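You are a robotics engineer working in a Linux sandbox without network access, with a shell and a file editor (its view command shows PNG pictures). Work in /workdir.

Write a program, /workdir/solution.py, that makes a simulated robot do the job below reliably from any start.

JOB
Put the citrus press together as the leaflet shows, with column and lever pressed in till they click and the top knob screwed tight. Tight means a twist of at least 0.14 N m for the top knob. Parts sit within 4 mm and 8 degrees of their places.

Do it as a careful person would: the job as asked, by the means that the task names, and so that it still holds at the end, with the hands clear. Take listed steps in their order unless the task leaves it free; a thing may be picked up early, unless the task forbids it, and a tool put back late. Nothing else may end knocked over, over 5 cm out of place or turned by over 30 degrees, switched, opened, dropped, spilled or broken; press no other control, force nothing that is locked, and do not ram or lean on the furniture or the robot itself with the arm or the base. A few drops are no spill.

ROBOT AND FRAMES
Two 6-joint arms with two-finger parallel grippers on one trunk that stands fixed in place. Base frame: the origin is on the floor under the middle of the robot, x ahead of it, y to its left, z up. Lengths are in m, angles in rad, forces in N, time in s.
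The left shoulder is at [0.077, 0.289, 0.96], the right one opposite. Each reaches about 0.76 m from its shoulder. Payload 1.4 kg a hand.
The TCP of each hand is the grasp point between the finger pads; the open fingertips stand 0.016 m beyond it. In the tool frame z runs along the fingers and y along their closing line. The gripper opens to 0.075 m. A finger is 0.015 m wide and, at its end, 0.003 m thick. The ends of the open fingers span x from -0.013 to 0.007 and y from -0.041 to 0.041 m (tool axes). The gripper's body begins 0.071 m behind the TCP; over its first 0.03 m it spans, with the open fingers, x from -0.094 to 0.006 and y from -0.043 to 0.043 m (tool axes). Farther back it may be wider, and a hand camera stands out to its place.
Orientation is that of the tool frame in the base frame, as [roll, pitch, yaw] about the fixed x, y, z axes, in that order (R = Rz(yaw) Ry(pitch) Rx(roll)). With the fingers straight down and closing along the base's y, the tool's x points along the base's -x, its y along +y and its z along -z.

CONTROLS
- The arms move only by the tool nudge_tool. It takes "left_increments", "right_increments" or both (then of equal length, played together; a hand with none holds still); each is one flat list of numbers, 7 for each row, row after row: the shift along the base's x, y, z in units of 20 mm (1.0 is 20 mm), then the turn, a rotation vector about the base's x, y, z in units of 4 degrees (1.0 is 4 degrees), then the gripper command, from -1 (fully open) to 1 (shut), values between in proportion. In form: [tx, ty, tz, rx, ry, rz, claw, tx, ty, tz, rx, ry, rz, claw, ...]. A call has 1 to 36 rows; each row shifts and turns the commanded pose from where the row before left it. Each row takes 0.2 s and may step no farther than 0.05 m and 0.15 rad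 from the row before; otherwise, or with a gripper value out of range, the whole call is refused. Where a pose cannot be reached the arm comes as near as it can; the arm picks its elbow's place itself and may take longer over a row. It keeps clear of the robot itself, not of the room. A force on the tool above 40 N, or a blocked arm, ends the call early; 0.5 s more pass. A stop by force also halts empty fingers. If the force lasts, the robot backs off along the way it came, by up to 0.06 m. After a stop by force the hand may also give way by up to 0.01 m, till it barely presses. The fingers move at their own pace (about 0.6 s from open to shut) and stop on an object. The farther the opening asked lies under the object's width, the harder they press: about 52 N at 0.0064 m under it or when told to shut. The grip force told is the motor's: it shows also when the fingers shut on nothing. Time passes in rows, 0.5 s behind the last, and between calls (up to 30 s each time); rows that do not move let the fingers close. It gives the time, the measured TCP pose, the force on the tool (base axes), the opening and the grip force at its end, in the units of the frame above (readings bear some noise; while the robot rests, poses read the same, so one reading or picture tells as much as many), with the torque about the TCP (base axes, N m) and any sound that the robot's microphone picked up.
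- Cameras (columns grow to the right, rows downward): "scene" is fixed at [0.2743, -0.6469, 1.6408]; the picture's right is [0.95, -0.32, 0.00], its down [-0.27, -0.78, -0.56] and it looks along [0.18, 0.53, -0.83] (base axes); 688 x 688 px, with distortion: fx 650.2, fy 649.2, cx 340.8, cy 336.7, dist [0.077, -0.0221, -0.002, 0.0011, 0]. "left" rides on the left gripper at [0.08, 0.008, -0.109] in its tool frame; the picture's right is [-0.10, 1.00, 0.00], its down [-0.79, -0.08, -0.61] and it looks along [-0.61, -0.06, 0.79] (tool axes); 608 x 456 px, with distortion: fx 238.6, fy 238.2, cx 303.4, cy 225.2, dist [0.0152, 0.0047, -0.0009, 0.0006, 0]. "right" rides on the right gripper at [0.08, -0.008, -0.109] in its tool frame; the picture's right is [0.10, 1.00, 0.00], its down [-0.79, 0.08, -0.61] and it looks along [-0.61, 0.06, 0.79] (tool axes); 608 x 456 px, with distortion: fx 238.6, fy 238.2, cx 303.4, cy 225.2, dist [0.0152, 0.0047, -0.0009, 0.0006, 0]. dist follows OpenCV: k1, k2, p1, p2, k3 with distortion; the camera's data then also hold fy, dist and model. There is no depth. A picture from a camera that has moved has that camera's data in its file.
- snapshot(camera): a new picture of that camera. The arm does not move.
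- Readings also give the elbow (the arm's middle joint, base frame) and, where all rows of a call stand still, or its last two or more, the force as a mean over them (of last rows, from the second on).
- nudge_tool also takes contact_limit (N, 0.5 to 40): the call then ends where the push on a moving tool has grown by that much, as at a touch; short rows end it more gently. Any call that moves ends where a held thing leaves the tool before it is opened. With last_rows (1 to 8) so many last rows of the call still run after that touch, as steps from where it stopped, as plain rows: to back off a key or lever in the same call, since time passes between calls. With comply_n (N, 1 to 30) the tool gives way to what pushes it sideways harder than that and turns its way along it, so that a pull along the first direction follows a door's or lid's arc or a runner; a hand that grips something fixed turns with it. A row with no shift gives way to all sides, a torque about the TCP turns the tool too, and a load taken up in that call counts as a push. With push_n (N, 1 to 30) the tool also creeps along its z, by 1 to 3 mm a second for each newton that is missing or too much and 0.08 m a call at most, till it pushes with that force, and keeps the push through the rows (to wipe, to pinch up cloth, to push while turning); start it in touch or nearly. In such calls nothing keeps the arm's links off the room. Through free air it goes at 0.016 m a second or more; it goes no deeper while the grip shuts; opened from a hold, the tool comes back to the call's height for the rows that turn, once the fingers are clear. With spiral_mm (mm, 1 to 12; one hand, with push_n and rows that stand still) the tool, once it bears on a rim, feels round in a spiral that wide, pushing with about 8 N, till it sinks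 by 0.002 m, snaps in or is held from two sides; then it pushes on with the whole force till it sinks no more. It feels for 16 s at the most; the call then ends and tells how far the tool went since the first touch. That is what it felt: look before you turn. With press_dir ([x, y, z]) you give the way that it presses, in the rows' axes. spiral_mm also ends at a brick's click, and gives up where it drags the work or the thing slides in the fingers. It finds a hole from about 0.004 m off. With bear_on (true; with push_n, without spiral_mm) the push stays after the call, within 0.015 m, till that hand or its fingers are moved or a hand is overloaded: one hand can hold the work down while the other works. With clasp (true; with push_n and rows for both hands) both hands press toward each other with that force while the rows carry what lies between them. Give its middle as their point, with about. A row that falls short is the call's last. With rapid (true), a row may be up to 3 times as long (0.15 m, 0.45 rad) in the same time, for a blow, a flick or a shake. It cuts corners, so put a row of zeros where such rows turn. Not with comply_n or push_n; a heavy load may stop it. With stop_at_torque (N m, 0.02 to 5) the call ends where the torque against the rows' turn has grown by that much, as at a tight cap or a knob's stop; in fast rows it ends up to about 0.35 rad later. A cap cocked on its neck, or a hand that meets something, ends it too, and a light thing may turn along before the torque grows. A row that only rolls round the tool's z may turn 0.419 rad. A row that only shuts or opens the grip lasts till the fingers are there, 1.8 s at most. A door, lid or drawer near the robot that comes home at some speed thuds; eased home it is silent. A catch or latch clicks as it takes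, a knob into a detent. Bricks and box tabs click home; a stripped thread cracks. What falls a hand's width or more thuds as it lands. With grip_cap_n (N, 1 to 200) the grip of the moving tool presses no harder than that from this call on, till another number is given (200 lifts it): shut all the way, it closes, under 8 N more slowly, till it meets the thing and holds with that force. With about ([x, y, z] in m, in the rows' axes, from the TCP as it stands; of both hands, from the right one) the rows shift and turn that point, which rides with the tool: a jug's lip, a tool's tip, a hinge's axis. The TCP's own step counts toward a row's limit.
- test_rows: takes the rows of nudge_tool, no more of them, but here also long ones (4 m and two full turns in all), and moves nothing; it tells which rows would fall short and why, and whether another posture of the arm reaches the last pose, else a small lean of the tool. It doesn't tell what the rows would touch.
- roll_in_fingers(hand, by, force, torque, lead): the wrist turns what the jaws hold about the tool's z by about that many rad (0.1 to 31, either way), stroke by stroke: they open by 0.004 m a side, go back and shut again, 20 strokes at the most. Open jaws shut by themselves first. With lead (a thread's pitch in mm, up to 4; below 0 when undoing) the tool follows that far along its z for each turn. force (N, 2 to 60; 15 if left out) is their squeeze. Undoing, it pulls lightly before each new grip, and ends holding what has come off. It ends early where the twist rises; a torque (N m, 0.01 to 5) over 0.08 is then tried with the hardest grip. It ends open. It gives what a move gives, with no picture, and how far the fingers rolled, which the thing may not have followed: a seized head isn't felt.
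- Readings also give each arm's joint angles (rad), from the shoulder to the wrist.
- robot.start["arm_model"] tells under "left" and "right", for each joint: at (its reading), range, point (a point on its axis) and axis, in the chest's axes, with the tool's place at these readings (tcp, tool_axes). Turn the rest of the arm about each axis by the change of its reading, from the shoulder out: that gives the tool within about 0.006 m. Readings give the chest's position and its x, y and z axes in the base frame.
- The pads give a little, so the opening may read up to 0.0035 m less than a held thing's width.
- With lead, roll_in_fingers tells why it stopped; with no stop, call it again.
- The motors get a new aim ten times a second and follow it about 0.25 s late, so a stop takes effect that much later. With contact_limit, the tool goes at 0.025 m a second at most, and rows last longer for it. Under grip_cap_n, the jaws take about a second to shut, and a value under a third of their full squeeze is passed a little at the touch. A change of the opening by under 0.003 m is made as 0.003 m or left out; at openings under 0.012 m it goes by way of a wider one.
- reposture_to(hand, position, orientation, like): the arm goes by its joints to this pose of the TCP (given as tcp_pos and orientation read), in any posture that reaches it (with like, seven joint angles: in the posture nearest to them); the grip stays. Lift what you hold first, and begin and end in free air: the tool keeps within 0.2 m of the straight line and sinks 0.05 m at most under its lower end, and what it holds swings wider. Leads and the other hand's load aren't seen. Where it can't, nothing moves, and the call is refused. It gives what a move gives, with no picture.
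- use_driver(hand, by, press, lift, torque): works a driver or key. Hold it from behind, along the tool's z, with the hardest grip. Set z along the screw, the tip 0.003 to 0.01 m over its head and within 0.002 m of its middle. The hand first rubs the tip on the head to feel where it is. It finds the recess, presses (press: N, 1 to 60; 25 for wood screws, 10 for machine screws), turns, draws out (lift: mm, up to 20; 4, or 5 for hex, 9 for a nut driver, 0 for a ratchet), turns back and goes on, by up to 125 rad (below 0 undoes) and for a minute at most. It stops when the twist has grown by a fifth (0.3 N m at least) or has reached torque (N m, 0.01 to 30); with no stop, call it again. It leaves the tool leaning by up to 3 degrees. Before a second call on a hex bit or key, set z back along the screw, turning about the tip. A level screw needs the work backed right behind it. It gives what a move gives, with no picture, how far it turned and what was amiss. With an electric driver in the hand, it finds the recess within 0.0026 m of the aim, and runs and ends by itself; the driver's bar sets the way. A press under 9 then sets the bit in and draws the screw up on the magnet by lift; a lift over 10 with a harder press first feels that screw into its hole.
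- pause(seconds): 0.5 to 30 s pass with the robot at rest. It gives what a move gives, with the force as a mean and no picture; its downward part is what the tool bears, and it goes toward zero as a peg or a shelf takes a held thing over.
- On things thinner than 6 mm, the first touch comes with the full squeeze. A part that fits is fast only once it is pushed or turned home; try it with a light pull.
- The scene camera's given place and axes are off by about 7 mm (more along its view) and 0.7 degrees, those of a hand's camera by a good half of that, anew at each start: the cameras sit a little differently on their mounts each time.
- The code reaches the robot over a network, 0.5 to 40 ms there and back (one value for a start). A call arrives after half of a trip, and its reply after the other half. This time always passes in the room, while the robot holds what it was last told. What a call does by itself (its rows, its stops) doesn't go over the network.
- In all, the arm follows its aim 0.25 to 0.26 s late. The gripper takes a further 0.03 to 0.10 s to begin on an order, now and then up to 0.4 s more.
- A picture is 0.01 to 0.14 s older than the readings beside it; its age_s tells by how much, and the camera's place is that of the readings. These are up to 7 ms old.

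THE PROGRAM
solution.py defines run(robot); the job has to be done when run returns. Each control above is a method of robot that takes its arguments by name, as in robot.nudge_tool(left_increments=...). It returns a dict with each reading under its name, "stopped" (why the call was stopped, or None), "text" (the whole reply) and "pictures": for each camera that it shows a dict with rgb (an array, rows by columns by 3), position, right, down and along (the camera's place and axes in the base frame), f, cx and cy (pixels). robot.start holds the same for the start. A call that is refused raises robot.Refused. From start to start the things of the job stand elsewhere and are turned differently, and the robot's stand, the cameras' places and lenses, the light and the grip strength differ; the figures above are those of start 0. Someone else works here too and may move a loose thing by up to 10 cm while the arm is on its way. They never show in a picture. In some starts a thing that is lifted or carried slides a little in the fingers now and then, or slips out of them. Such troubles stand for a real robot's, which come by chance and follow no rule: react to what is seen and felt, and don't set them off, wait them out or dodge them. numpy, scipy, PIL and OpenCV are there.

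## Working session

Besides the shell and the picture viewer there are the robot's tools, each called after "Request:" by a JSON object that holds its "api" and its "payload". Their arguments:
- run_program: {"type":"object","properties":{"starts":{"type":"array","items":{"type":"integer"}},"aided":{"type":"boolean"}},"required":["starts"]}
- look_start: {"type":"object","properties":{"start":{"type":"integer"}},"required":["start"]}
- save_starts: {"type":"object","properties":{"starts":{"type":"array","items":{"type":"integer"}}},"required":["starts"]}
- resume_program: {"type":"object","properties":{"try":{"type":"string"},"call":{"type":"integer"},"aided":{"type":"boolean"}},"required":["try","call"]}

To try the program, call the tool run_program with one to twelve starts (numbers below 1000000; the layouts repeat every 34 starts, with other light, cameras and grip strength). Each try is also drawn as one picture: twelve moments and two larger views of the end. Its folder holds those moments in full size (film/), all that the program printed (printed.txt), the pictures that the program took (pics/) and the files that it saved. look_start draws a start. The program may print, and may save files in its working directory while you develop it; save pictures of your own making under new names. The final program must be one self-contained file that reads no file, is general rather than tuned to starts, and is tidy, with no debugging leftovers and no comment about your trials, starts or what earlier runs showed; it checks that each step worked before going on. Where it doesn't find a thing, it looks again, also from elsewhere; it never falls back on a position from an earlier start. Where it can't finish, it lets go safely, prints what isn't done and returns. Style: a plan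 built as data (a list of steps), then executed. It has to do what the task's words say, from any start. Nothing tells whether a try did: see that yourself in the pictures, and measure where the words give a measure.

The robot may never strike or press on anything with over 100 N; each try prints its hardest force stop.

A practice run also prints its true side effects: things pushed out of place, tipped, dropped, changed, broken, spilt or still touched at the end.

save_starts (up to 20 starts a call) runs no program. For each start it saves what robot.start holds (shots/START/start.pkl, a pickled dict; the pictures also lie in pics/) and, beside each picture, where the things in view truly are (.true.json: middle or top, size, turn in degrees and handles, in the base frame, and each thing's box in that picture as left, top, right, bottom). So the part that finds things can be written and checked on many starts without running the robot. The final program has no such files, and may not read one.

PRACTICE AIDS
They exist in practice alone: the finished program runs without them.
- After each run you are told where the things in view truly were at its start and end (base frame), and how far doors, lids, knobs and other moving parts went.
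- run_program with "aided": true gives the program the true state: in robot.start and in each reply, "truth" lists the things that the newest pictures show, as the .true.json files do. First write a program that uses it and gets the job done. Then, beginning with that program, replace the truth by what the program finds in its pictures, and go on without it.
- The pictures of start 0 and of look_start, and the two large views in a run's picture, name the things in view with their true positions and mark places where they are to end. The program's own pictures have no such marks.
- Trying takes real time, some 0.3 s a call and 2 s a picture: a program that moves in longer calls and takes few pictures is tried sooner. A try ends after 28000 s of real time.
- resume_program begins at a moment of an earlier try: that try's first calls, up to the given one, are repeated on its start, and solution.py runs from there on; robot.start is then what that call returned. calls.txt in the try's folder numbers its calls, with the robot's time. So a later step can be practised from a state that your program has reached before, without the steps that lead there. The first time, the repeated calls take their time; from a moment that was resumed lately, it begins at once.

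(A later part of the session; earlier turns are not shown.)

```bash
cd /workdir; cat src/h_rig.py src/j_hands.py
```

```text
# ---------------------------------------------------------------- moving and looking

PARKED = {"left": np.array([0.35, -0.45, 1.9, 1.4, 0, 0]), "right": np.array([-0.35, -0.45, 1.9, 1.4, 0, 0])}


class Snag(Exception):
    """Something did not go as meant; the step that meets it tries anew."""


def other_hand(hand):
    return HANDS[1 - HANDS.index(hand)]


def eased(count):
    run = np.arange(1, count + 1) / count
    return run * run * (3 - 2 * run)


class Rig:
    """The robot with its belief: moves in the true base frame, and takes pictures into the belief."""

    DRAG = np.array([2.5, 5.0, 2.0, 4.0, 4.5, 3.5]) * 1e-3
    STIFFNESS = np.array([80.0, 80.0, 70.0, 14.0, 12.0, 12.0])

    def __init__(self, robot):
        self.robot, self.belief, self.reply, self.chance = robot, Belief(), robot.start, np.random.default_rng(1)
        self.aim = {hand: self.reading(hand) for hand in HANDS}
        self.asked = {hand: FULL_OPEN for hand in HANDS}
        self.bias = {hand: np.zeros(6) for hand in HANDS}
        self.way = {hand: np.zeros(6) for hand in HANDS}
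        self.adrift = {hand: False for hand in HANDS}
        self.clicks, self.missed = 0, dict.fromkeys(PARTS, 0)
        self.note(robot.start)
        self.wanted = {hand: self.joints(hand) for hand in HANDS}
        for camera in ("scene", *HANDS):
            self.mount(View(camera, robot.start["pictures"][camera]))

    def mount(self, view):
        """Start a camera's pose off; a hand's camera is set right by the fingers that it sees."""
        name, hand = view.camera + " camera", view.camera if view.camera in HANDS else None
        local = nominal_mount(hand) if hand else view.told
        axes = np.kron(np.eye(2), local[:3, :3])
        doubt = spread_of((3, 3, 5.5), 0.35) if hand else spread_of((6, 6, 11), 0.6)
        self.belief.put(name, local, axes @ doubt @ axes.T, hand)
        if hand:
            view.pose, tool = self.belief.pose(name), self.tool(hand)
            fingers, body = gripper_meshes(hand, round(self.opening(hand) / MM))
            slopes, doubt = self.belief.between(hand, name)
            fit = Fit(view, fingers, tool, doubt, [(body, tool)])
            if fit.support > 0.4:
                self.belief.learn(slopes, doubt, fit.twist, fit.left)

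    def reading(self, hand):
        return pose(self.reply[hand + "_tcp_pos"], Rotation.from_euler("xyz", self.reply[hand + "_orientation"]).as_matrix())

    def note(self, reply):
        self.reply = reply
        self.clicks += any(word in str(reply.get("heard")) for word in ("snap", "click"))
        for hand in HANDS:
            swing, lift, _, elbow, pitch, yaw, roll = reply[hand + "_joint angles"]
            side = 1 if hand == "right" else -1
            q = np.array([side * swing, lift, elbow, pitch, side * (np.pi / 2 - yaw), side * roll])
            q += np.linalg.lstsq(jacobian(hand, q), twist_between(forward(hand, q), self.reading(hand)), rcond=0.02)[0]
            self.belief.moved(hand, q)

    def tool(self, hand):
        return self.belief.pose(hand)

    def joints(self, hand):
        return self.belief.arms[hand].q

    def opening(self, hand):
        return self.reply[hand + "_opening"]

    def twisting(self, hand):
        """The torque on the tool about the upright."""
        return self.reply[hand + "_moment"][2]

    def room(self, hand, ignore=(), alone=False):
        other = other_hand(hand)
        return Room(self.belief, hand, ignore, None if alone else arm_balls(self.belief, other, self.opening(other)))

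    def play(self, hand, aims, **options):
        """Send the commanded poses as rows; returns why they ended early, or None."""
        rows, last = [], self.aim[hand]
        for aim in aims:
            step = twist_between(last, aim)
            count = 1 + int(max(np.linalg.norm(step[:3]) / 0.048, np.linalg.norm(step[3:]) / 0.145))
            rows += [[*step[:3] / count / 0.02, *step[3:] / count / (4 * DEG), 1 - 2 * self.asked[hand] / FULL_OPEN]] * count
            last = aim
        for first in range(0, len(rows), 36):
            flat = [float(x) for row in rows[first:first + 36] for x in row]
            self.note(self.robot.nudge_tool(**{hand + "_increments": flat}, **options))
            ended = self.reply["stopped"] or next((str(value) for key, value in self.reply.items() if "out of reach" in key), None)
            if ended:
                self.anchor(hand)
                return ended
        self.aim[hand] = last
        return None

    def anchor(self, hand):
        """Rows count from the commanded pose, which an early end leaves unknown: name it anew, right where the arm is."""
        arm = self.belief.arms[hand]
        arm.load, self.way[hand], self.bias[hand], self.wanted[hand] = arm.mass, np.zeros(6), np.zeros(6), arm.q
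        aim = self.aim_for(hand, arm.q)
        try:
            self.note(self.robot.reposture_to(hand=hand, position=aim[:3, 3].tolist(), like=list(self.reply[hand + "_joint angles"]),
                                              orientation=Rotation.from_matrix(aim[:3, :3]).as_euler("xyz").tolist()))
            self.adrift[hand] = bool(self.reply["stopped"])
        except self.robot.Refused:
            self.adrift[hand] = True
        self.aim[hand] = self.reading(hand) if self.adrift[hand] else aim

    def aim_for(self, hand, q):
        """The pose to command for a posture: ahead of each joint's friction and of the load's sag."""
        weight = holding_torques(hand, q, self.belief.arms[hand].load) - holding_torques(hand, q, 0.0)
        ahead = self.way[hand] * self.DRAG + self.bias[hand] - weight / self.STIFFNESS
        return forward(hand, np.clip(q + ahead, JOINT_LOW - [0, 0, 0.12, 0, 0, 0], JOINT_HIGH))

    def follow(self, hand, postures, **options):
        """Go through joint postures; returns why that ended early, or None."""
        if leeway(np.array(postures)).min() < -0.12:
            raise Snag("out of reach")
        aims, last = [], self.joints(hand)
        for q in postures:
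            self.way[hand] = np.clip(self.way[hand] + (q - last) / 0.002, -1, 1)
            aims.append(self.aim_for(hand, q))
            self.wanted[hand] = last = q
        return self.play(hand, aims, **options)

    def travel(self, hand, goal, ignore=()):
        """Go to a joint posture by a free way."""
        if self.adrift[hand]:
            self.anchor(hand)
        path = self.room(hand, ignore).route(self.joints(hand), goal, self.opening(hand), self.chance)
        if path is None:
            raise Snag("no free way")
        postures = []
        for a, b in zip(path, path[1:]):
            tools = forward(hand, np.linspace(a, b, 9))
            length, turn = np.sum([gap(A, B) for A, B in zip(tools, tools[1:])], 0)
            count = 2 + int(max(length / 0.03, turn / 0.095, abs(b - a).max() / 0.12))
            postures += [a + (b - a) * u for u in eased(count)] + [b]
        ended = self.follow(hand, postures)
        if ended:
            raise Snag(ended)

    def travel_to_best(self, hand, postures, scores):
        """Go to the best of the postures that can be got to; tells whether one could."""
        for q in postures[np.argsort(-scores)[:3]]:
            try:
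                self.travel(hand, q)
                return True
            except Snag:
                continue
        return False

    def park(self, hand):
        if abs(self.joints(hand) - PARKED[hand]).max() > 0.1:
            self.travel(hand, PARKED[hand])

    def slide(self, hand, goal, step=0.012, **options):
        """Go to a tool pose in a straight line; returns why it ended early, or None."""
        arm = self.belief.arms[hand]
        start, arm.load = self.tool(hand), arm.mass
        twist = twist_between(start, goal)
        count = 1 + int(max(np.linalg.norm(twist[:3]) / step, np.linalg.norm(twist[3:]) / 0.06))
        tools = np.array([nudged(start, twist * u) for u in eased(count)])
        return self.follow(hand, arm.joints(tools), **options)

    def settle(self, hand, goal, sideways=0.001, upward=0.0018, point=(0, 0, 0), tries=5):
        """Correct in free air till a point of the tool frame is where the goal puts it; tells whether it got there."""
        wanted = self.belief.arms[hand].joints(goal)
        for attempt in range(tries + 1):
            miss = carry(goal, point) - carry(self.tool(hand), point)
            if np.linalg.norm(miss[:2]) < sideways and abs(miss[2]) < upward and gap(self.tool(hand), goal)[1] < 0.8 * DEG:
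                return True
            if attempt < tries:
                self.bias[hand] = np.clip(self.bias[hand] + 0.5 * (self.wanted[hand] - self.joints(hand)), -0.04, 0.04)
                self.follow(hand, [wanted])
        return False

    def trim(self, hand, miss):
        """Aim ahead by part of a miss that is given as a shift of the tool."""
        change = np.linalg.lstsq(jacobian(hand, self.joints(hand)), np.r_[0.6 * miss, 0, 0, 0], rcond=0.02)[0]
        self.bias[hand] = np.clip(self.bias[hand] + change, -0.04, 0.04)

    def strain(self, hand, q):
        """How far the most strained joint gives for each newton that the tool presses down with."""
        return (abs(holding_torques(hand, q, 1 / 9.81) - holding_torques(hand, q, 0.0)) / self.STIFFNESS).max(-1)

    def press(self, hand, goal, force, stir=0.0, rows=2):
        """Stay at the goal and bear down by straining the joints, while circling in ever wider and then narrower rounds."""
        arm, run = self.belief.arms[hand], np.arange(1, rows + 1)
        radii = stir * abs(np.sin(np.pi * run / rows)) ** 0.7
        tools = np.array([shift(r * np.cos(k), r * np.sin(k)) @ goal for k, r in zip(run, radii)])
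        arm.load = arm.mass - force / 9.81
        return self.follow(hand, arm.joints(tools))

    def jab(self, hand, goal, force):
        """One short push down on the spot; a lasting strain of that size would count as a blocked arm."""
        arm, aims = self.belief.arms[hand], []
        for share in (0.5, 1, 0.5, 0):
            arm.load = arm.mass - share * force / 9.81
            aims.append(self.aim_for(hand, arm.joints(goal)))
        return self.play(hand, aims)

    def jaws(self, hand, opening, force=None):
        self.asked[hand] = opening
        self.play(hand, [self.aim[hand]], **({"grip_cap_n": force} if force else {}))

    def picture(self, camera):
        view = View(camera, self.robot.snapshot(camera=camera)["pictures"][camera])
        view.posture = self.joints(camera) if camera in HANDS else None
        self.mask(view)
        return view

    def mask(self, view):
        view.pose = self.belief.pose(view.camera + " camera")
        pieces, centres, radii = [(TRUNK, np.eye(4))] if view.camera == "scene" else [], [], []
        for hand, arm in self.belief.arms.items():
            pieces += [(mesh, self.tool(hand)) for mesh in gripper_meshes(hand, round(self.opening(hand) / MM))]
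            links, sizes = link_balls(hand, arm.q + arm.bent(arm.q))
            centres += list(links)
            radii += list(sizes * 1.1)
            if hand != view.camera:
                centres += list(carry(self.tool(hand), [(x, 0, -0.123) for x in np.linspace(0.089, 0, 9)]))
                radii += [0.021] + [0.011] * 8
        view.block(pieces, (centres, radii))

    def study(self, view, first=(), only=None):
        """Learn from each part that the picture should show, the surest first; returns the fits by name."""
        belief, camera, worth = self.belief, view.camera + " camera", {}
        for name in belief.parts() if only is None else only:
            points = carry(belief.pose(name), PARTS[name].hull)
            size = view.shows(points).sum() * (view.focal[0] * 0.008 / max(view.depth(points.mean(0)), 0.05)) ** 2
            if size > 500 or (name in first and size > 0):
                worth[name] = size / (np.trace(belief.between(name, camera)[1][:3, :3]) + 0.002 ** 2)
        fits = {name: belief.sight(view, name) for name in sorted(worth, key=worth.get, reverse=True)}
        for name, fit in fits.items():
            self.missed[name] = 0 if fit.support > 0.6 * PARTS[name].crisp else self.missed[name] + (fit.seen > 40 and not fit.good)
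        return fits

    def look(self, camera, first=()):
        return self.study(self.picture(camera), first)

    def viewpoints(self, hand, target, distances):
        """Free postures from which the hand's camera sees the target, with the unit rays from the target to the camera."""
        room, mount = self.room(hand), self.belief.local[hand + " camera"]
        ahead = np.arctan2(*(target - SHOULDER[hand])[1::-1])
        turn, tilt, distance, aside = np.array(list(itertools.product(
            np.arange(-100, 101, 12.5) * DEG, np.arange(-10, 91, 10) * DEG, distances, (-0.5, 0, 0.5)))).T
        tools = np.tile(np.eye(4), (len(turn), 1, 1))
        tools[:, :3, :3] = aimed(ahead + turn, tilt)
        local = carry(mount, unit(np.c_[aside, 0 * aside - 0.42, 0 * aside + 1]) * distance[:, None])
        tools[:, :3, 3] = target - np.einsum("nij,nj->ni", tools[:, :3, :3], local)
        q = room.arm.joints(tools)
        able = leeway(q) > 0.1
        able[able] = room.clearance(q[able], self.opening(hand)) > 0.028
        rays = placed(tools[able], mount[None, :3, 3])[:, 0] - target
        return q[able], rays, abs(aside[able])


# ---------------------------------------------------------------- taking and setting down

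class Hands:
    """Takes parts up, looks at them in the fingers and sets them down."""

    def __init__(self, rig):
        self.rig, self.belief = rig, rig.belief
        self.name, self.held, self.origin = None, None, None

    def reach(self, hand, tool, ignore=()):
        q = self.belief.arms[hand].joints(tool)
        if leeway(q) < 0:
            raise Snag("out of reach")
        self.rig.travel(hand, q, ignore)

    def roomiest(self, hand, tool, width):
        """The opening with which the fingers pass down to a grasp with the most room."""
        room, tools = self.rig.room(hand), np.array([raised(tool, height) for height in np.linspace(0, 0.03, 5)])

        def worth(opening):
            points, radii = gripper_balls(round(opening, 3), True)
            return min(room.to_things(placed(tools, points), radii).min(), 0.008) - 0.03 * opening

        return max((jaw_gap(width, extra) for extra in (0.01, 0.014, 0.018, 0.024)), key=worth)

    def take(self, name, leg, force):
        rig, belief, hand = self.rig, self.belief, leg.hand

        def grasp(height=0.0):
            return raised(askew(belief.pose(name) @ leg.variant @ leg.grasp, leg.skew), height)

        rig.park(other_hand(hand))
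        rig.jaws(hand, FULL_OPEN if leg.skew else self.roomiest(hand, grasp(), leg.width), 200)
        self.reach(hand, grasp(PICK_RISE))
        for height, margin, within in ((0.025, 3.0, 0.002), (0.0, 1.0, 0.0015)):
            belief.loosen(name, spread_of((margin, margin, 0), (0, 0, margin * (PARTS[name].turns < 9))))
            fit = rig.look(hand, [name]).get(name)
            if fit and fit.seen > 30 and fit.support < 0.55 * PARTS[name].crisp:
                raise Snag(f"the {name} is not where it was")
            ended = rig.slide(hand, grasp(height))
            if ended:
                raise Snag(ended)
            rig.settle(hand, grasp(height), within, 0.0015 + height / 5, tries=3)
        if gap(rig.tool(hand), grasp())[0] > 0.005:
            raise Snag(f"the fingers do not get round the {name}")
        rig.jaws(hand, 0.0, force)
        if not max(leg.width - 0.005, 0.0005) < rig.opening(hand) < leg.width + (0.025 if leg.skew else 0.003):
            raise Snag(f"the fingers did not close on the {name}")
        if leg.skew:
            leg = replace(leg, width=max(leg.width, rig.opening(hand)))
            self.see_swing(name, leg)
        self.name, self.held, self.origin = name, leg, belief.pose(name) @ leg.variant
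        belief.hand_over(name, hand)
        belief.loosen(name, belief.in_fingers(name, (0.5, 3, 0.5), (3, 1, 3)))
        if not leg.skew:
            square = belief.in_fingers(name, (50, 0.3, 50), (0.7, 50, 0.7))
            belief.pin(name, hand, rig.tool(hand) @ inv(leg.variant @ leg.grasp), square)
        belief.arms[hand].mass, belief.arms[hand].wobble = PARTS[name].mass, 0.5 if leg.width > 0.008 else 5.0
        rig.slide(hand, raised(rig.tool(hand), PICK_RISE))
        self.look_at_held()

    def see_swing(self, name, leg):
        """See how far a part that was pinched askew has swung into line."""
        view, lies, doubt = self.rig.picture(leg.hand), self.belief.pose(name), resting_doubt(name, 5, 6)
        square = lies @ leg.variant @ leg.grasp
        fits = [Fit(view, PARTS[name].mesh, askew(square, share * leg.skew) @ inv(square) @ lies, doubt) for share in (1, 0.7, 0.35, 0)]
        self.belief.put(name, level(max(fits, key=lambda fit: fit.support)), doubt)
        self.rig.study(view, [name])

    def holds(self):
        return self.held is not None and self.rig.opening(self.held.hand) > max(self.held.width - (0.02 if self.held.skew else 0.007), 0.0005)

    def check_hold(self):
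        if not self.holds():
            raise Snag(f"the {self.name} slipped out of the fingers")

    def look_at_held(self, others=()):
        self.check_hold()
        self.belief.loosen(self.name, self.belief.slid(self.name, 1.5))
        self.rig.look(self.held.hand, [self.name, *others])

    def tool_for(self, goal):
        self.check_hold()
        return goal @ inv(self.belief.local[self.name] @ self.held.variant)

    def set_down(self, goal):
        rig, hand, name, variant = self.rig, self.held.hand, self.name, self.held.variant
        self.reach(hand, self.tool_for(raised(goal, 0.04)))
        self.look_at_held()
        rig.slide(hand, self.tool_for(raised(goal, 0.008)))
        rig.settle(hand, self.tool_for(raised(goal, 0.005)), 0.003, 0.0015, tries=3)
        rig.slide(hand, self.tool_for(raised(goal, -0.005)), 0.004)
        self.let_go()
        self.belief.put(name, goal @ inv(variant), resting_doubt(name, 4, 4))
        self.withdraw(hand)
        rig.look(hand, [name])

    def let_go(self):
        rig, hand = self.rig, self.held.hand
        self.belief.hand_over(self.name, None)
        self.belief.arms[hand].mass = 0.0
        rig.slide(hand, rig.tool(hand))
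        rig.jaws(hand, jaw_gap(self.held.width, PICK_GAP), 200)
        self.name, self.held = None, None

    def give_up(self):
        """The held part is gone from the fingers."""
        self.belief.forget(self.name)
        self.belief.arms[self.held.hand].mass = 0.0
        self.name, self.held = None, None

    def free(self, hand):
        """Open the fingers if they are shut on something, and get them away from whatever is near."""
        rig = self.rig
        if rig.asked[hand] == 0:
            rig.jaws(hand, jaw_gap(rig.opening(hand), PICK_GAP), 200)
        if rig.room(hand, alone=True).clearance(rig.joints(hand), rig.opening(hand)) < 0.015:
            self.withdraw(hand)

    def way_out(self, hand, tool):
        """The tool pose at the end of the freest straight way out of this one, for the open fingers."""
        room, options = self.rig.room(hand), [(-1.0, tool)]
        for back, up, length in itertools.product((0, 1, 3), (0, 1), (0.03, 0.06)):
            if back or up:
                way = unit(up * UP - back * tool[:3, 2])
                tools = np.array([shift(*way * d) @ tool for d in np.linspace(0.004, length, 8)])
                q = room.arm.joints(tools)
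                if leeway(q).min() > 0:
                    clear = np.minimum(room.clearance(q, self.rig.opening(hand), True), 0.02)
                    options.append((4 * min(clear.min(), 0.004) + clear[-1] + 0.3 * clear.mean() + 0.01 * length, tools[-1]))
        return max(options, key=lambda option: option[0])[1]

    def withdraw(self, hand):
        self.rig.slide(hand, self.way_out(hand, self.rig.tool(hand)), 0.015)

    def enter(self, hand, tool, names):
        """Bring the open fingers round the first of the named parts, and look on the way."""
        local = inv(self.belief.pose(names[0])) @ tool
        self.reach(hand, self.way_out(hand, tool))
        self.rig.look(hand, names)
        self.rig.slide(hand, self.belief.pose(names[0]) @ local)

    def watch(self, hand, target, worker, anew):
        """Bring the free hand's camera to where it sees the target past the working arm, and from another side than that arm's
        camera or, when it is to look anew, than before."""
        rig = self.rig
        q, rays, aside = rig.viewpoints(hand, target, (0.17, 0.22, 0.28, 0.36))
        centres, radii = arm_balls(self.belief, worker, rig.opening(worker), loaded=False)
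        lines = target + unit(rays)[:, None] * np.linspace(0.025, 0.2, 12)[:, None]
        past = np.minimum(Room.to_balls(lines, 0.0, centres, radii), 0.02)
        known = unit(self.belief.pose((hand if anew else worker) + " camera")[:3, 3] - target)
        score = (60 * past - 6 * np.linalg.norm(rays, axis=1) - (4 if anew else 1.5) * abs(unit(rays) @ known) - 0.4 * aside
                 - 2 * abs(unit(rays)[:, 2] - 0.3) - 0.1 * np.linalg.norm(q - rig.joints(hand), axis=1))
        return rig.travel_to_best(hand, q, score)
```

```bash
cd /workdir; cat src/e_parts.py src/g_room.py
```

```text
# ---------------------------------------------------------------- the parts (in mm; z up as mounted, y from cup to column)

class Pinch:
    """Two opposite faces to take a part by: the closing line's turn about z, their middle, distance and extent."""

    def __init__(self, width, heights, across=0.0, at=(0, 0), turn=0.0, cost=0.0):
        self.width, self.heights, self.across, self.cost = width * MM, heights, across, cost
        self.frame = shift(at[0] * MM, at[1] * MM) @ rot_z(turn * DEG - np.pi / 2)

    def grasps(self, part):
        """Tool poses in the part's frame, and for each a cost that grows as the hold gets weaker."""
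        low, high = self.heights
        patch = np.array([(x, z) for x in np.linspace(-self.across, self.across, 1 + int(self.across))
                          for z in np.linspace(low, high, 1 + int((high - low) / 1.5))])
        spots = np.array([(x, z) for x in np.arange(-self.across - 14, self.across + 14.1, 2)
                          for z in np.arange(low - 10, high + 14.1, max(2, (high - low) / 20))])
        weight_at = carry(inv(self.frame), part.balance)[[0, 2]] / MM
        pulls = [(0, 0)] + [(k * np.cos(a), k * np.sin(a)) for a in np.arange(8) * np.pi / 4 for k in (0.02, 0.12)]
        tools, costs = [], []
        for azimuth, tilt in itertools.product((0, np.pi), np.arange(-180, 180, 5) * DEG):
            axes = aimed(azimuth, tilt)
            x, z = np.moveaxis((patch - spots[:, None]) @ axes[::2, ::2], 2, 0)
            touch = (z < 14) & (z > -11) & (x < 5.3) & (x > next(finger_outline(z)) + 2)
            count = touch.sum(1) + 1e-9
            middle = touch @ patch / count[:, None]
            scatter = np.einsum("sp,pi,pj->sij", touch, patch, patch) / count[:, None, None] - middle[:, None] * middle[..., None]
            narrow, wide = np.maximum(np.linalg.eigvalsh(scatter).T, 1e-6)
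            cost = (2 + 0.15 * part.mass * np.linalg.norm(middle - weight_at, axis=1)) / np.sqrt(narrow + wide) + self.cost
            fit = np.flatnonzero((narrow + wide > 2.5) & (cost < 3))
            cost += 0.7 * (self.across > 0) * ramp(-np.sqrt(narrow), -3, -0.8)
            poses = np.tile(pose(axes=axes), (len(fit), 1, 1))
            poses[:, ::2, 3] = spots[fit] * MM
            poses = self.frame @ poses
            free = np.ones(len(fit), bool)
            for extra, margin in ((0.012, 0.002), (0.005, 0.0002)):
                balls, _ = gripper_balls(round(self.width + extra, 4), True)
                free[free] = part.solid.distance(placed(poses[free], balls)).min(1, initial=1) > margin
            if free.any():
                best = np.unique((cost[fit][free, None] + spots[fit][free] @ np.transpose(pulls)).argmin(0))
                tools.append(poses[free][best])
                costs.append(cost[fit][free][best])
        return np.vstack(tools), np.concatenate(costs)


UPRIGHT, LYING = np.eye(4), rot_y(-np.pi / 2)


class Part:
    def __init__(self, name, lofts, seat=None, pinches=(), turns=1, mass=0.05, balance=None, rest=UPRIGHT,
                 drawn=None, tint=GREY, steel=None, crisp=0.72, phases=1, headings=(0, 360), reversible=False, **looks):
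        self.name, self.lofts, self.pinches, self.turns, self.mass = name, lofts, pinches, turns, mass
        self.mesh, self.tint, self.steel = Mesh(*(drawn or lofts), **looks), tint, steel
        self.crisp, self.phases = crisp, [rot_z(k * 2 * np.pi / phases) for k in range(phases)]
        self.headings = np.array(headings) * DEG
        self.seat = seat and shift(*np.array(seat) * MM)
        self.balance = self.mesh.centre if balance is None else np.array(balance) * MM
        ways_up = [UPRIGHT, shift(z=2 * self.mesh.centre[2]) @ rot_x(np.pi)][:1 + reversible]
        self.alike = np.array([way @ rot_z(k * 2 * np.pi / turns) for way in ways_up for k in range(turns)])
        self.rest = self.grounded(rest)

    def grounded(self, T):
        return shift(z=-carry(T, self.mesh.points)[:, 2].min()) @ T

    @cached_property
    def falls(self):
        """All the poses in which the part can come to rest, its usual one first."""
        downs, heights, poses = self.wrapping[:, :3], -self.wrapping @ np.r_[self.balance, 1], [self.rest]
        for down, height in sorted(zip(downs, heights), key=lambda face: face[1]):
            if (height < heights[downs @ down > np.cos(35 * DEG)].min() + 1e-4 and height < 0.035
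                    and all((self.alike[:, :3, :3] @ down @ -T[2, :3]).max() < np.cos(25 * DEG) for T in poses)):
                poses.append(self.grounded(pose(axes=Rotation.align_vectors([-UP], [down])[0].as_matrix())))
        return poses

    def lies_flat(self, T):
        """Whether the pose is that of the usual rest on the table."""
        return np.allclose(T[2], self.rest[2] + (0, 0, 0, TABLE_TOP), atol=1e-4)

    @cached_property
    def solid(self):
        return Solid(self.lofts, cell=max(1.0, self.mesh.radius / 0.08 if self.mesh.radius > 0.11 else 0))

    def layer(self, distance):
        """Points about 8 mm apart, that far off the part's surface."""
        shell = np.argwhere(abs(self.solid.grid - distance) < 0.7 * self.solid.cell) * self.solid.cell + self.solid.low
        return shell[np.unique(np.round(shell / 0.008), axis=0, return_index=True)[1]]

    @cached_property
    def hull(self):
        return self.layer(0.0)

    @cached_property
    def halo(self):
        """Points around the part, but for those in a round part's hollow."""
        points = self.layer(0.008 if self.mesh.radius < 0.2 else 0.014)
        return points[(points @ self.wrapping[:, :3].T + self.wrapping[:, 3]).max(1) > 0.004] if self.turns > 4 else points

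    @cached_property
    def wrapping(self):
        """The planes of the convex hull."""
        return ConvexHull(np.vstack([ring for rings in self.lofts for ring in rings]) * MM).equations

    def tints(self, points):
        return np.where(self.steel(*(points / MM).T), GREY, self.tint) if self.steel else np.full(len(points), self.tint)

    @cached_property
    def grasps(self):
        tools, costs = zip(*(pinch.grasps(self) for pinch in self.pinches))
        widths = np.repeat([pinch.width for pinch in self.pinches], [len(c) for c in costs])
        needed = (np.vstack(tools)[:, 2, 2] < 0.05) | (len(self.alike) == self.turns)
        return np.vstack(tools)[needed], np.concatenate(costs)[needed], widths[needed]


def base_lofts():
    plate = [ring * np.c_[1 - 0.00136 * (ring[:, 1] + 55), np.ones((len(ring), 2))]
             for ring in bevelled(59.9, 95, 30.4, 0, 17.9, 2.8, y=-55, facets=6, foot=6.4)]
    return [capped(plate), sleeve(20.3, 10.5, 0.8, 17.91, 45, 2.2, foot=0),
            lathe([(30.2, 17.91), (33, 17.91), (33, 22), (30.2, 22), (30.2, 17.91)], y=-80)]


def ring_lofts():
    return [sleeve(19, 10.5, 3, 0, 27, 3), lathe([(34.2, 0), (40.9, 0), (40.9, 19.7), (34.2, 19.7), (34.2, 0)], y=-80),
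            capped(bevelled(7.8, 14, 1, 0.1, 20.7, 1, y=-29, foot=0))]


def head_lofts():
    dome = [(0, 0), (35, 0), (35, 11), (28.2, 22.5), (23.2, 32.8), (13.9, 39), (0, 41)]
    hub = [(0, 11.9), (10.7, 11.9), (10.7, 33.9), (5.7, 33.9), (5.7, 13), (0, 13)]
    return [sleeve(20, 10.5, 3, 0, 45, 3.2, half_y=22), capped(bevelled(7.9, 17.6, 2, 14.7, 35.4, 2, y=-32.6)),
            lathe(dome, y=-80), lathe(hub, x=38, facets=24), capped(bevelled(15.5, 10.9, 1, 0.2, 11.9, 1, x=33.5))]


def column_lofts():
    sections = ((8, 0), (10, 3), (10, 112), (9.78, 114), (9.78, 180), (10, 182), (10, 201), (8.1, 204))
    return [capped([oblong(half, half, 0, z, facets=1) for half, z in sections]),
            lathe([(0, 204.01), (3.7, 204.01), (3.7, 216), (0, 216)], facets=16)]


def funnel_lofts(ledge):
    return [lathe([(13.8, 0), (14.4, 0), (14.4, 7.9), (32.6, 15.7), (39.4, 27), (39.4, 42), (38.4, 42), (38.4, ledge),
                   (31.9, ledge), (31.9, 16.7), (13.8, 8.3), (13.8, 0)])]


def leaflet_lofts(depth):
    return [capped([oblong(210, depth / 2, 0, 0, y=depth / 2 - 96.5, facets=1), oblong(210, 0.5, 0, 265, y=40, facets=1)])]


PARTS = {part.name: part for part in [
    Part("base", base_lofts(), (0, 0, 0), [Pinch(40.6, (24, 42), 17, turn=turn) for turn in (0, 90)], mass=0, tint=ORANGE),
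    Part("column", column_lofts(), (0, 0, 18), [Pinch(20, (70, 135), 9), Pinch(20, (20, 190), 9, cost=0.5)],
         turns=4, mass=0.23, rest=LYING, grain=4, fold=0.9),
    Part("cup", [lathe([(0, 0), (27.9, 0), (27.8, 52), (27, 52), (27, 1.6), (0, 1.6)])], (0, -80, 18),
         [Pinch(56, (16, 51))], turns=24, mass=0.12),
    Part("spacer", [sleeve(15, 10.5, 2, 0, 40, 2)], (0, 0, 45), [Pinch(30, (2, 38), 12.5)], turns=4, mass=0.12,
         tint=BLACK, reversible=True),
    Part("ring arm", ring_lofts(), (0, 0, 85),
         [Pinch(38, (3, 24), 16)] + [Pinch(7, (2, 19), at=(37.5 * np.sin(a * DEG), -80 - 37.5 * np.cos(a * DEG)),
                                           turn=a + 90, cost=1.1) for a in (-120, -90, -45, 0, 45, 90, 120)],
         mass=0.25, balance=(0, -40, 11), tint=ORANGE),
    Part("funnel", funnel_lofts(31.3), (0, -80, 78), [Pinch(2, (32, 42), at=(38.9, 0))], turns=24, drawn=funnel_lofts(29.3)),
    Part("strainer", [lathe([(0, 0), (35.5, 0), (35.5, 2.5), (25, 2.5), (24.6, 13), (21.5, 25), (11.7, 36), (0, 42)])],
         (0, -80, 108), [Pinch(49, (4, 17))], turns=24),
    Part("spring", [lathe([(15.5, 0), (18, 0), (18, 48), (15.5, 48), (15.5, 0)])], (0, 0, 112), [Pinch(36, (2, 46))], turns=24,
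         drawn=[wire(16.65, 0.85, *coil) for coil in ((6.5, 2.2, 47.2), (1, 1.21, 1.21), (1, 46.79, 46.79))],
         crisp=0.5, phases=5, reversible=True),
    Part("head", head_lofts(), (0, 0, 160),
         [Pinch(40, (3, 42), 19), Pinch(44, (3, 42), 17, turn=90), Pinch(16, (16, 33), 14, at=(0, -35))],
         mass=0.35, balance=(4, -40, 20), crisp=0.6, tint=ORANGE, steel=lambda x, y, z: (y < -50) | ((x > 24) & (z > 12))),
    Part("buffer", [sleeve(17.1, 10.5, 3.4, 0, 16, 3)], (0, 0, 205), [Pinch(34, (2.5, 13.5), 13.5)], turns=4, tint=RED,
         reversible=True),
    Part("knob", [lathe([(4.3, 0), (11.9, 0), (11.9, 8.5), (18.3, 8.5), (18.3, 20.4), (15.5, 24), (0, 24), (0, 14), (4.3, 14),
                         (4.3, 0)])], (0, 0, 222), [Pinch(36, (9, 21))], turns=24, tint=BLACK, crisp=0.6),
    Part("lever", [lathe([(0, 0), (4.6, 0), (4.6, 69.7), (9.1, 69.7), (10.9, 74.3), (10.9, 136), (7.4, 142), (0, 142)], facets=24)],
         (38, 0, 173), [Pinch(21.8, (75, 120)), Pinch(9.6, (40, 68), cost=0.3)], turns=36, mass=0.1, rest=LYING,
         tint=BLACK, steel=lambda x, y, z: z < 70),
    Part("leaflet", leaflet_lofts(193), drawn=leaflet_lofts(1), tint=PAPER, headings=(-126, -54), grain=3),
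]}


# ---------------------------------------------------------------- free space

SLAB = np.array([(-0.13, -0.45, 0.838), (0.154, 0.45, 0.896)])
MAST = np.array([(-0.09, -0.04, 0.89), (0.0, 0.04, 1.9)])
WORK_SPACE = np.array([(-0.4, -0.9, TABLE_TOP), (0.95, 0.9, 2.0)])
TALLEST_PART, NEAR_HALF = 0.06, 0.55
NEXT_TABLE = np.array([(0.1, 0.5, 0.0), (1.5, 1.5, 1.02)])
TRUNK = Mesh(*(capped([oblong(*(box[1] - box[0])[:2] / 2 / MM + 6, 0, z / MM, *box.mean(0)[:2] / MM, facets=1)
                       for z in np.linspace(*box[:, 2], 5)]) for box in (SLAB, MAST)))


def box_distance(box, points):
    return np.linalg.norm(np.maximum(np.maximum(box[0] - points, points - box[1]), 0), axis=-1)


def arm_balls(belief, hand, opening, loaded=True):
    """Coarse balls over a whole arm, and what it holds."""
    arm = belief.arms[hand]
    centres, radii = link_balls(hand, arm.q + arm.bent(arm.q))
    wide = opening / 2
    own = [(-0.003, s * wide, 0.002, 0.017) for s in (-1, 1)] + [(-0.018, s * (wide + 0.004), -0.028, 0.028) for s in (-1, 1)]
    own += [(x, y, -0.072, 0.037) for x in (-0.02, -0.068) for y in (-0.028, 0.028)]
    own += [(0.089, 0, -0.121, 0.022), (0.055, 0, -0.124, 0.014), (0.025, 0, -0.124, 0.014)]
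    centres, radii = [centres, carry(belief.pose(hand), np.array(own)[:, :3])], [radii, np.array(own)[:, 3]]
    for name in belief.parts(hand) if loaded else ():
        points = PARTS[name].hull[::6]
        centres.append(carry(belief.pose(name), points))
        radii.append(np.full(len(points), 0.012))
    return np.vstack(centres), np.concatenate(radii)


class Room:
    """Everything that one arm has to keep clear of."""

    def __init__(self, belief, hand, ignore=(), other_arm=None, coming=()):
        self.arm, self.other_arm = belief.arms[hand], other_arm
        self.things = [(PARTS[name], belief.pose(name)) for name in belief.parts()
                       if name not in ignore and belief.carrier[name] not in HANDS] + list(coming)
        self.load = [carry(belief.local[name], PARTS[name].hull) for name in belief.parts(hand) if name not in ignore]
        self.space = WORK_SPACE.copy()
        if len(belief.parts()) < len(PARTS):
            self.space[0, 2] += TALLEST_PART
        if "leaflet" not in belief.local:
            self.space[1, 0] = NEAR_HALF

    def to_things(self, points, radii=0.0, horizon=0.05):
        radii = np.broadcast_to(radii, points.shape[:-1])
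        out = np.full(radii.shape, horizon)
        for part, T in self.things:
            centre = carry(T, part.mesh.centre)
            near = abs(points[..., 1] - centre[1]) < part.mesh.radius + horizon + radii
            near[near] = abs(points[near] - centre).max(-1) < part.mesh.radius + horizon + radii[near]
            out[near] = np.minimum(out[near], part.solid.distance(carry(inv(T), points[near])) - radii[near])
        return out.min(-1)

    def to_walls(self, points, radii):
        inside = np.minimum(points - self.space[0], self.space[1] - points).min(-1)
        return (np.minimum(inside, box_distance(NEXT_TABLE, points)) - radii).min(-1)

    def to_robot(self, points, radii):
        out = (np.minimum(box_distance(SLAB, points), box_distance(MAST, points)) - radii).min(-1)
        return out if self.other_arm is None else np.minimum(out, self.to_balls(points, radii, *self.other_arm) - 0.02)

    @staticmethod
    def to_balls(points, radii, centres, sizes):
        squares = ((points ** 2).sum(-1)[..., None] + (centres ** 2).sum(-1)[..., None, :]
                   - 2 * points @ np.swapaxes(centres, -1, -2))
        return ((np.sqrt(np.maximum(squares, 0)) - sizes).min(-1) - radii).min(-1)

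    def clearance(self, q, opening, fine=False):
        """The least distance of the arm, and its load, from anything, for joint angles of any batch shape."""
        hand, tool = self.arm.hand, self.arm.tool(q)
        links, sizes = link_balls(hand, q + self.arm.bent(q))
        rough, slack = gripper_balls(round(opening, 3), False)
        points, radii = gripper_balls(round(opening, 3), fine)
        points = np.vstack([points, *self.load])
        radii = np.r_[radii, np.zeros(len(points) - len(radii)), sizes[3:] + 0.006]
        points = np.concatenate([placed(tool, points), links[..., 3:, :]], -2)
        outline = np.concatenate([placed(tool, np.vstack([rough, *(load[::3] for load in self.load)])), links[..., 3:, :]], -2)
        widths = np.r_[slack, np.zeros(outline.shape[-2] - len(slack) - len(sizes[3:])), sizes[3:]]
        as_read = placed(forward(hand, q), rough[:-23])
        foot = np.broadcast_to(SHOULDER[hand] - 0.035 * UP, links[..., :1, :].shape)
        return np.min([self.to_things(points, radii), self.to_walls(points, radii), self.to_robot(outline, widths),
                       box_distance(SLAB, as_read).min(-1) - 0.004,
                       self.to_balls(placed(tool, rough), slack, np.concatenate([foot, links[..., :6, :]], -2), 0.047)], 0)

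    def route(self, start, goal, opening, chance, margin=0.022):
        """Joint postures from start to goal whose straight joins are free; None if there is no way."""
        ends = np.array([start, goal])
        at_ends = np.minimum(self.clearance(ends, opening), margin) - 0.004
        tips = self.arm.tool(ends)[:, :3, 3]
        weights = np.array([0.5, 0.5, 0.35, 0.25, 0.22, 0.12])

        def free(a, b):
            q = np.linspace(a, b, 2 + int(abs(b - a) @ weights / 0.015))
            tip = self.arm.tool(q)[:, :3, 3]
            wanted = np.minimum(margin, (at_ends + 0.25 * np.linalg.norm(tip[:, None] - tips, axis=2)).min(1))
            return bool((self.clearance(q, opening) > wanted).all())

        def shortened(path):
            short = [0]
            while short[-1] < len(path) - 1:
                short.append(next(k for k in range(len(path) - 1, short[-1], -1)
                                  if k == short[-1] + 1 or free(path[short[-1]], path[k])))
            return [path[k] for k in short]

        if free(start, goal):
            return [start, goal]
        trees = [[[start]], [[goal]]]
        for attempt in range(700):
            grown, other = trees[attempt % 2], trees[1 - attempt % 2]
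            width = min(0.15 + attempt / 250, 1.0)
            lifted = start + chance.uniform() * (goal - start) - np.array([0, 0.8, 0.3, 0, 0, 0]) * width * chance.uniform()
            aim = np.clip(lifted + width * chance.normal(size=6), JOINT_LOW + 0.06, JOINT_HIGH - 0.06)
            stem = min(grown, key=lambda path: abs(aim - path[-1]) @ weights)
            aim = stem[-1] + (aim - stem[-1]) * min(1, chance.choice((0.06, 0.15, 0.4)) / (abs(aim - stem[-1]) @ weights))
            if free(stem[-1], aim):
                grown.append(stem + [aim])
                for twig in sorted(other, key=lambda path: abs(aim - path[-1]) @ weights + 0.03 * len(path))[:2]:
                    if free(aim, twig[-1]):
                        path = grown[-1] + twig[::-1]
                        return shortened(path[::-1] if attempt % 2 else path)
        return None
```

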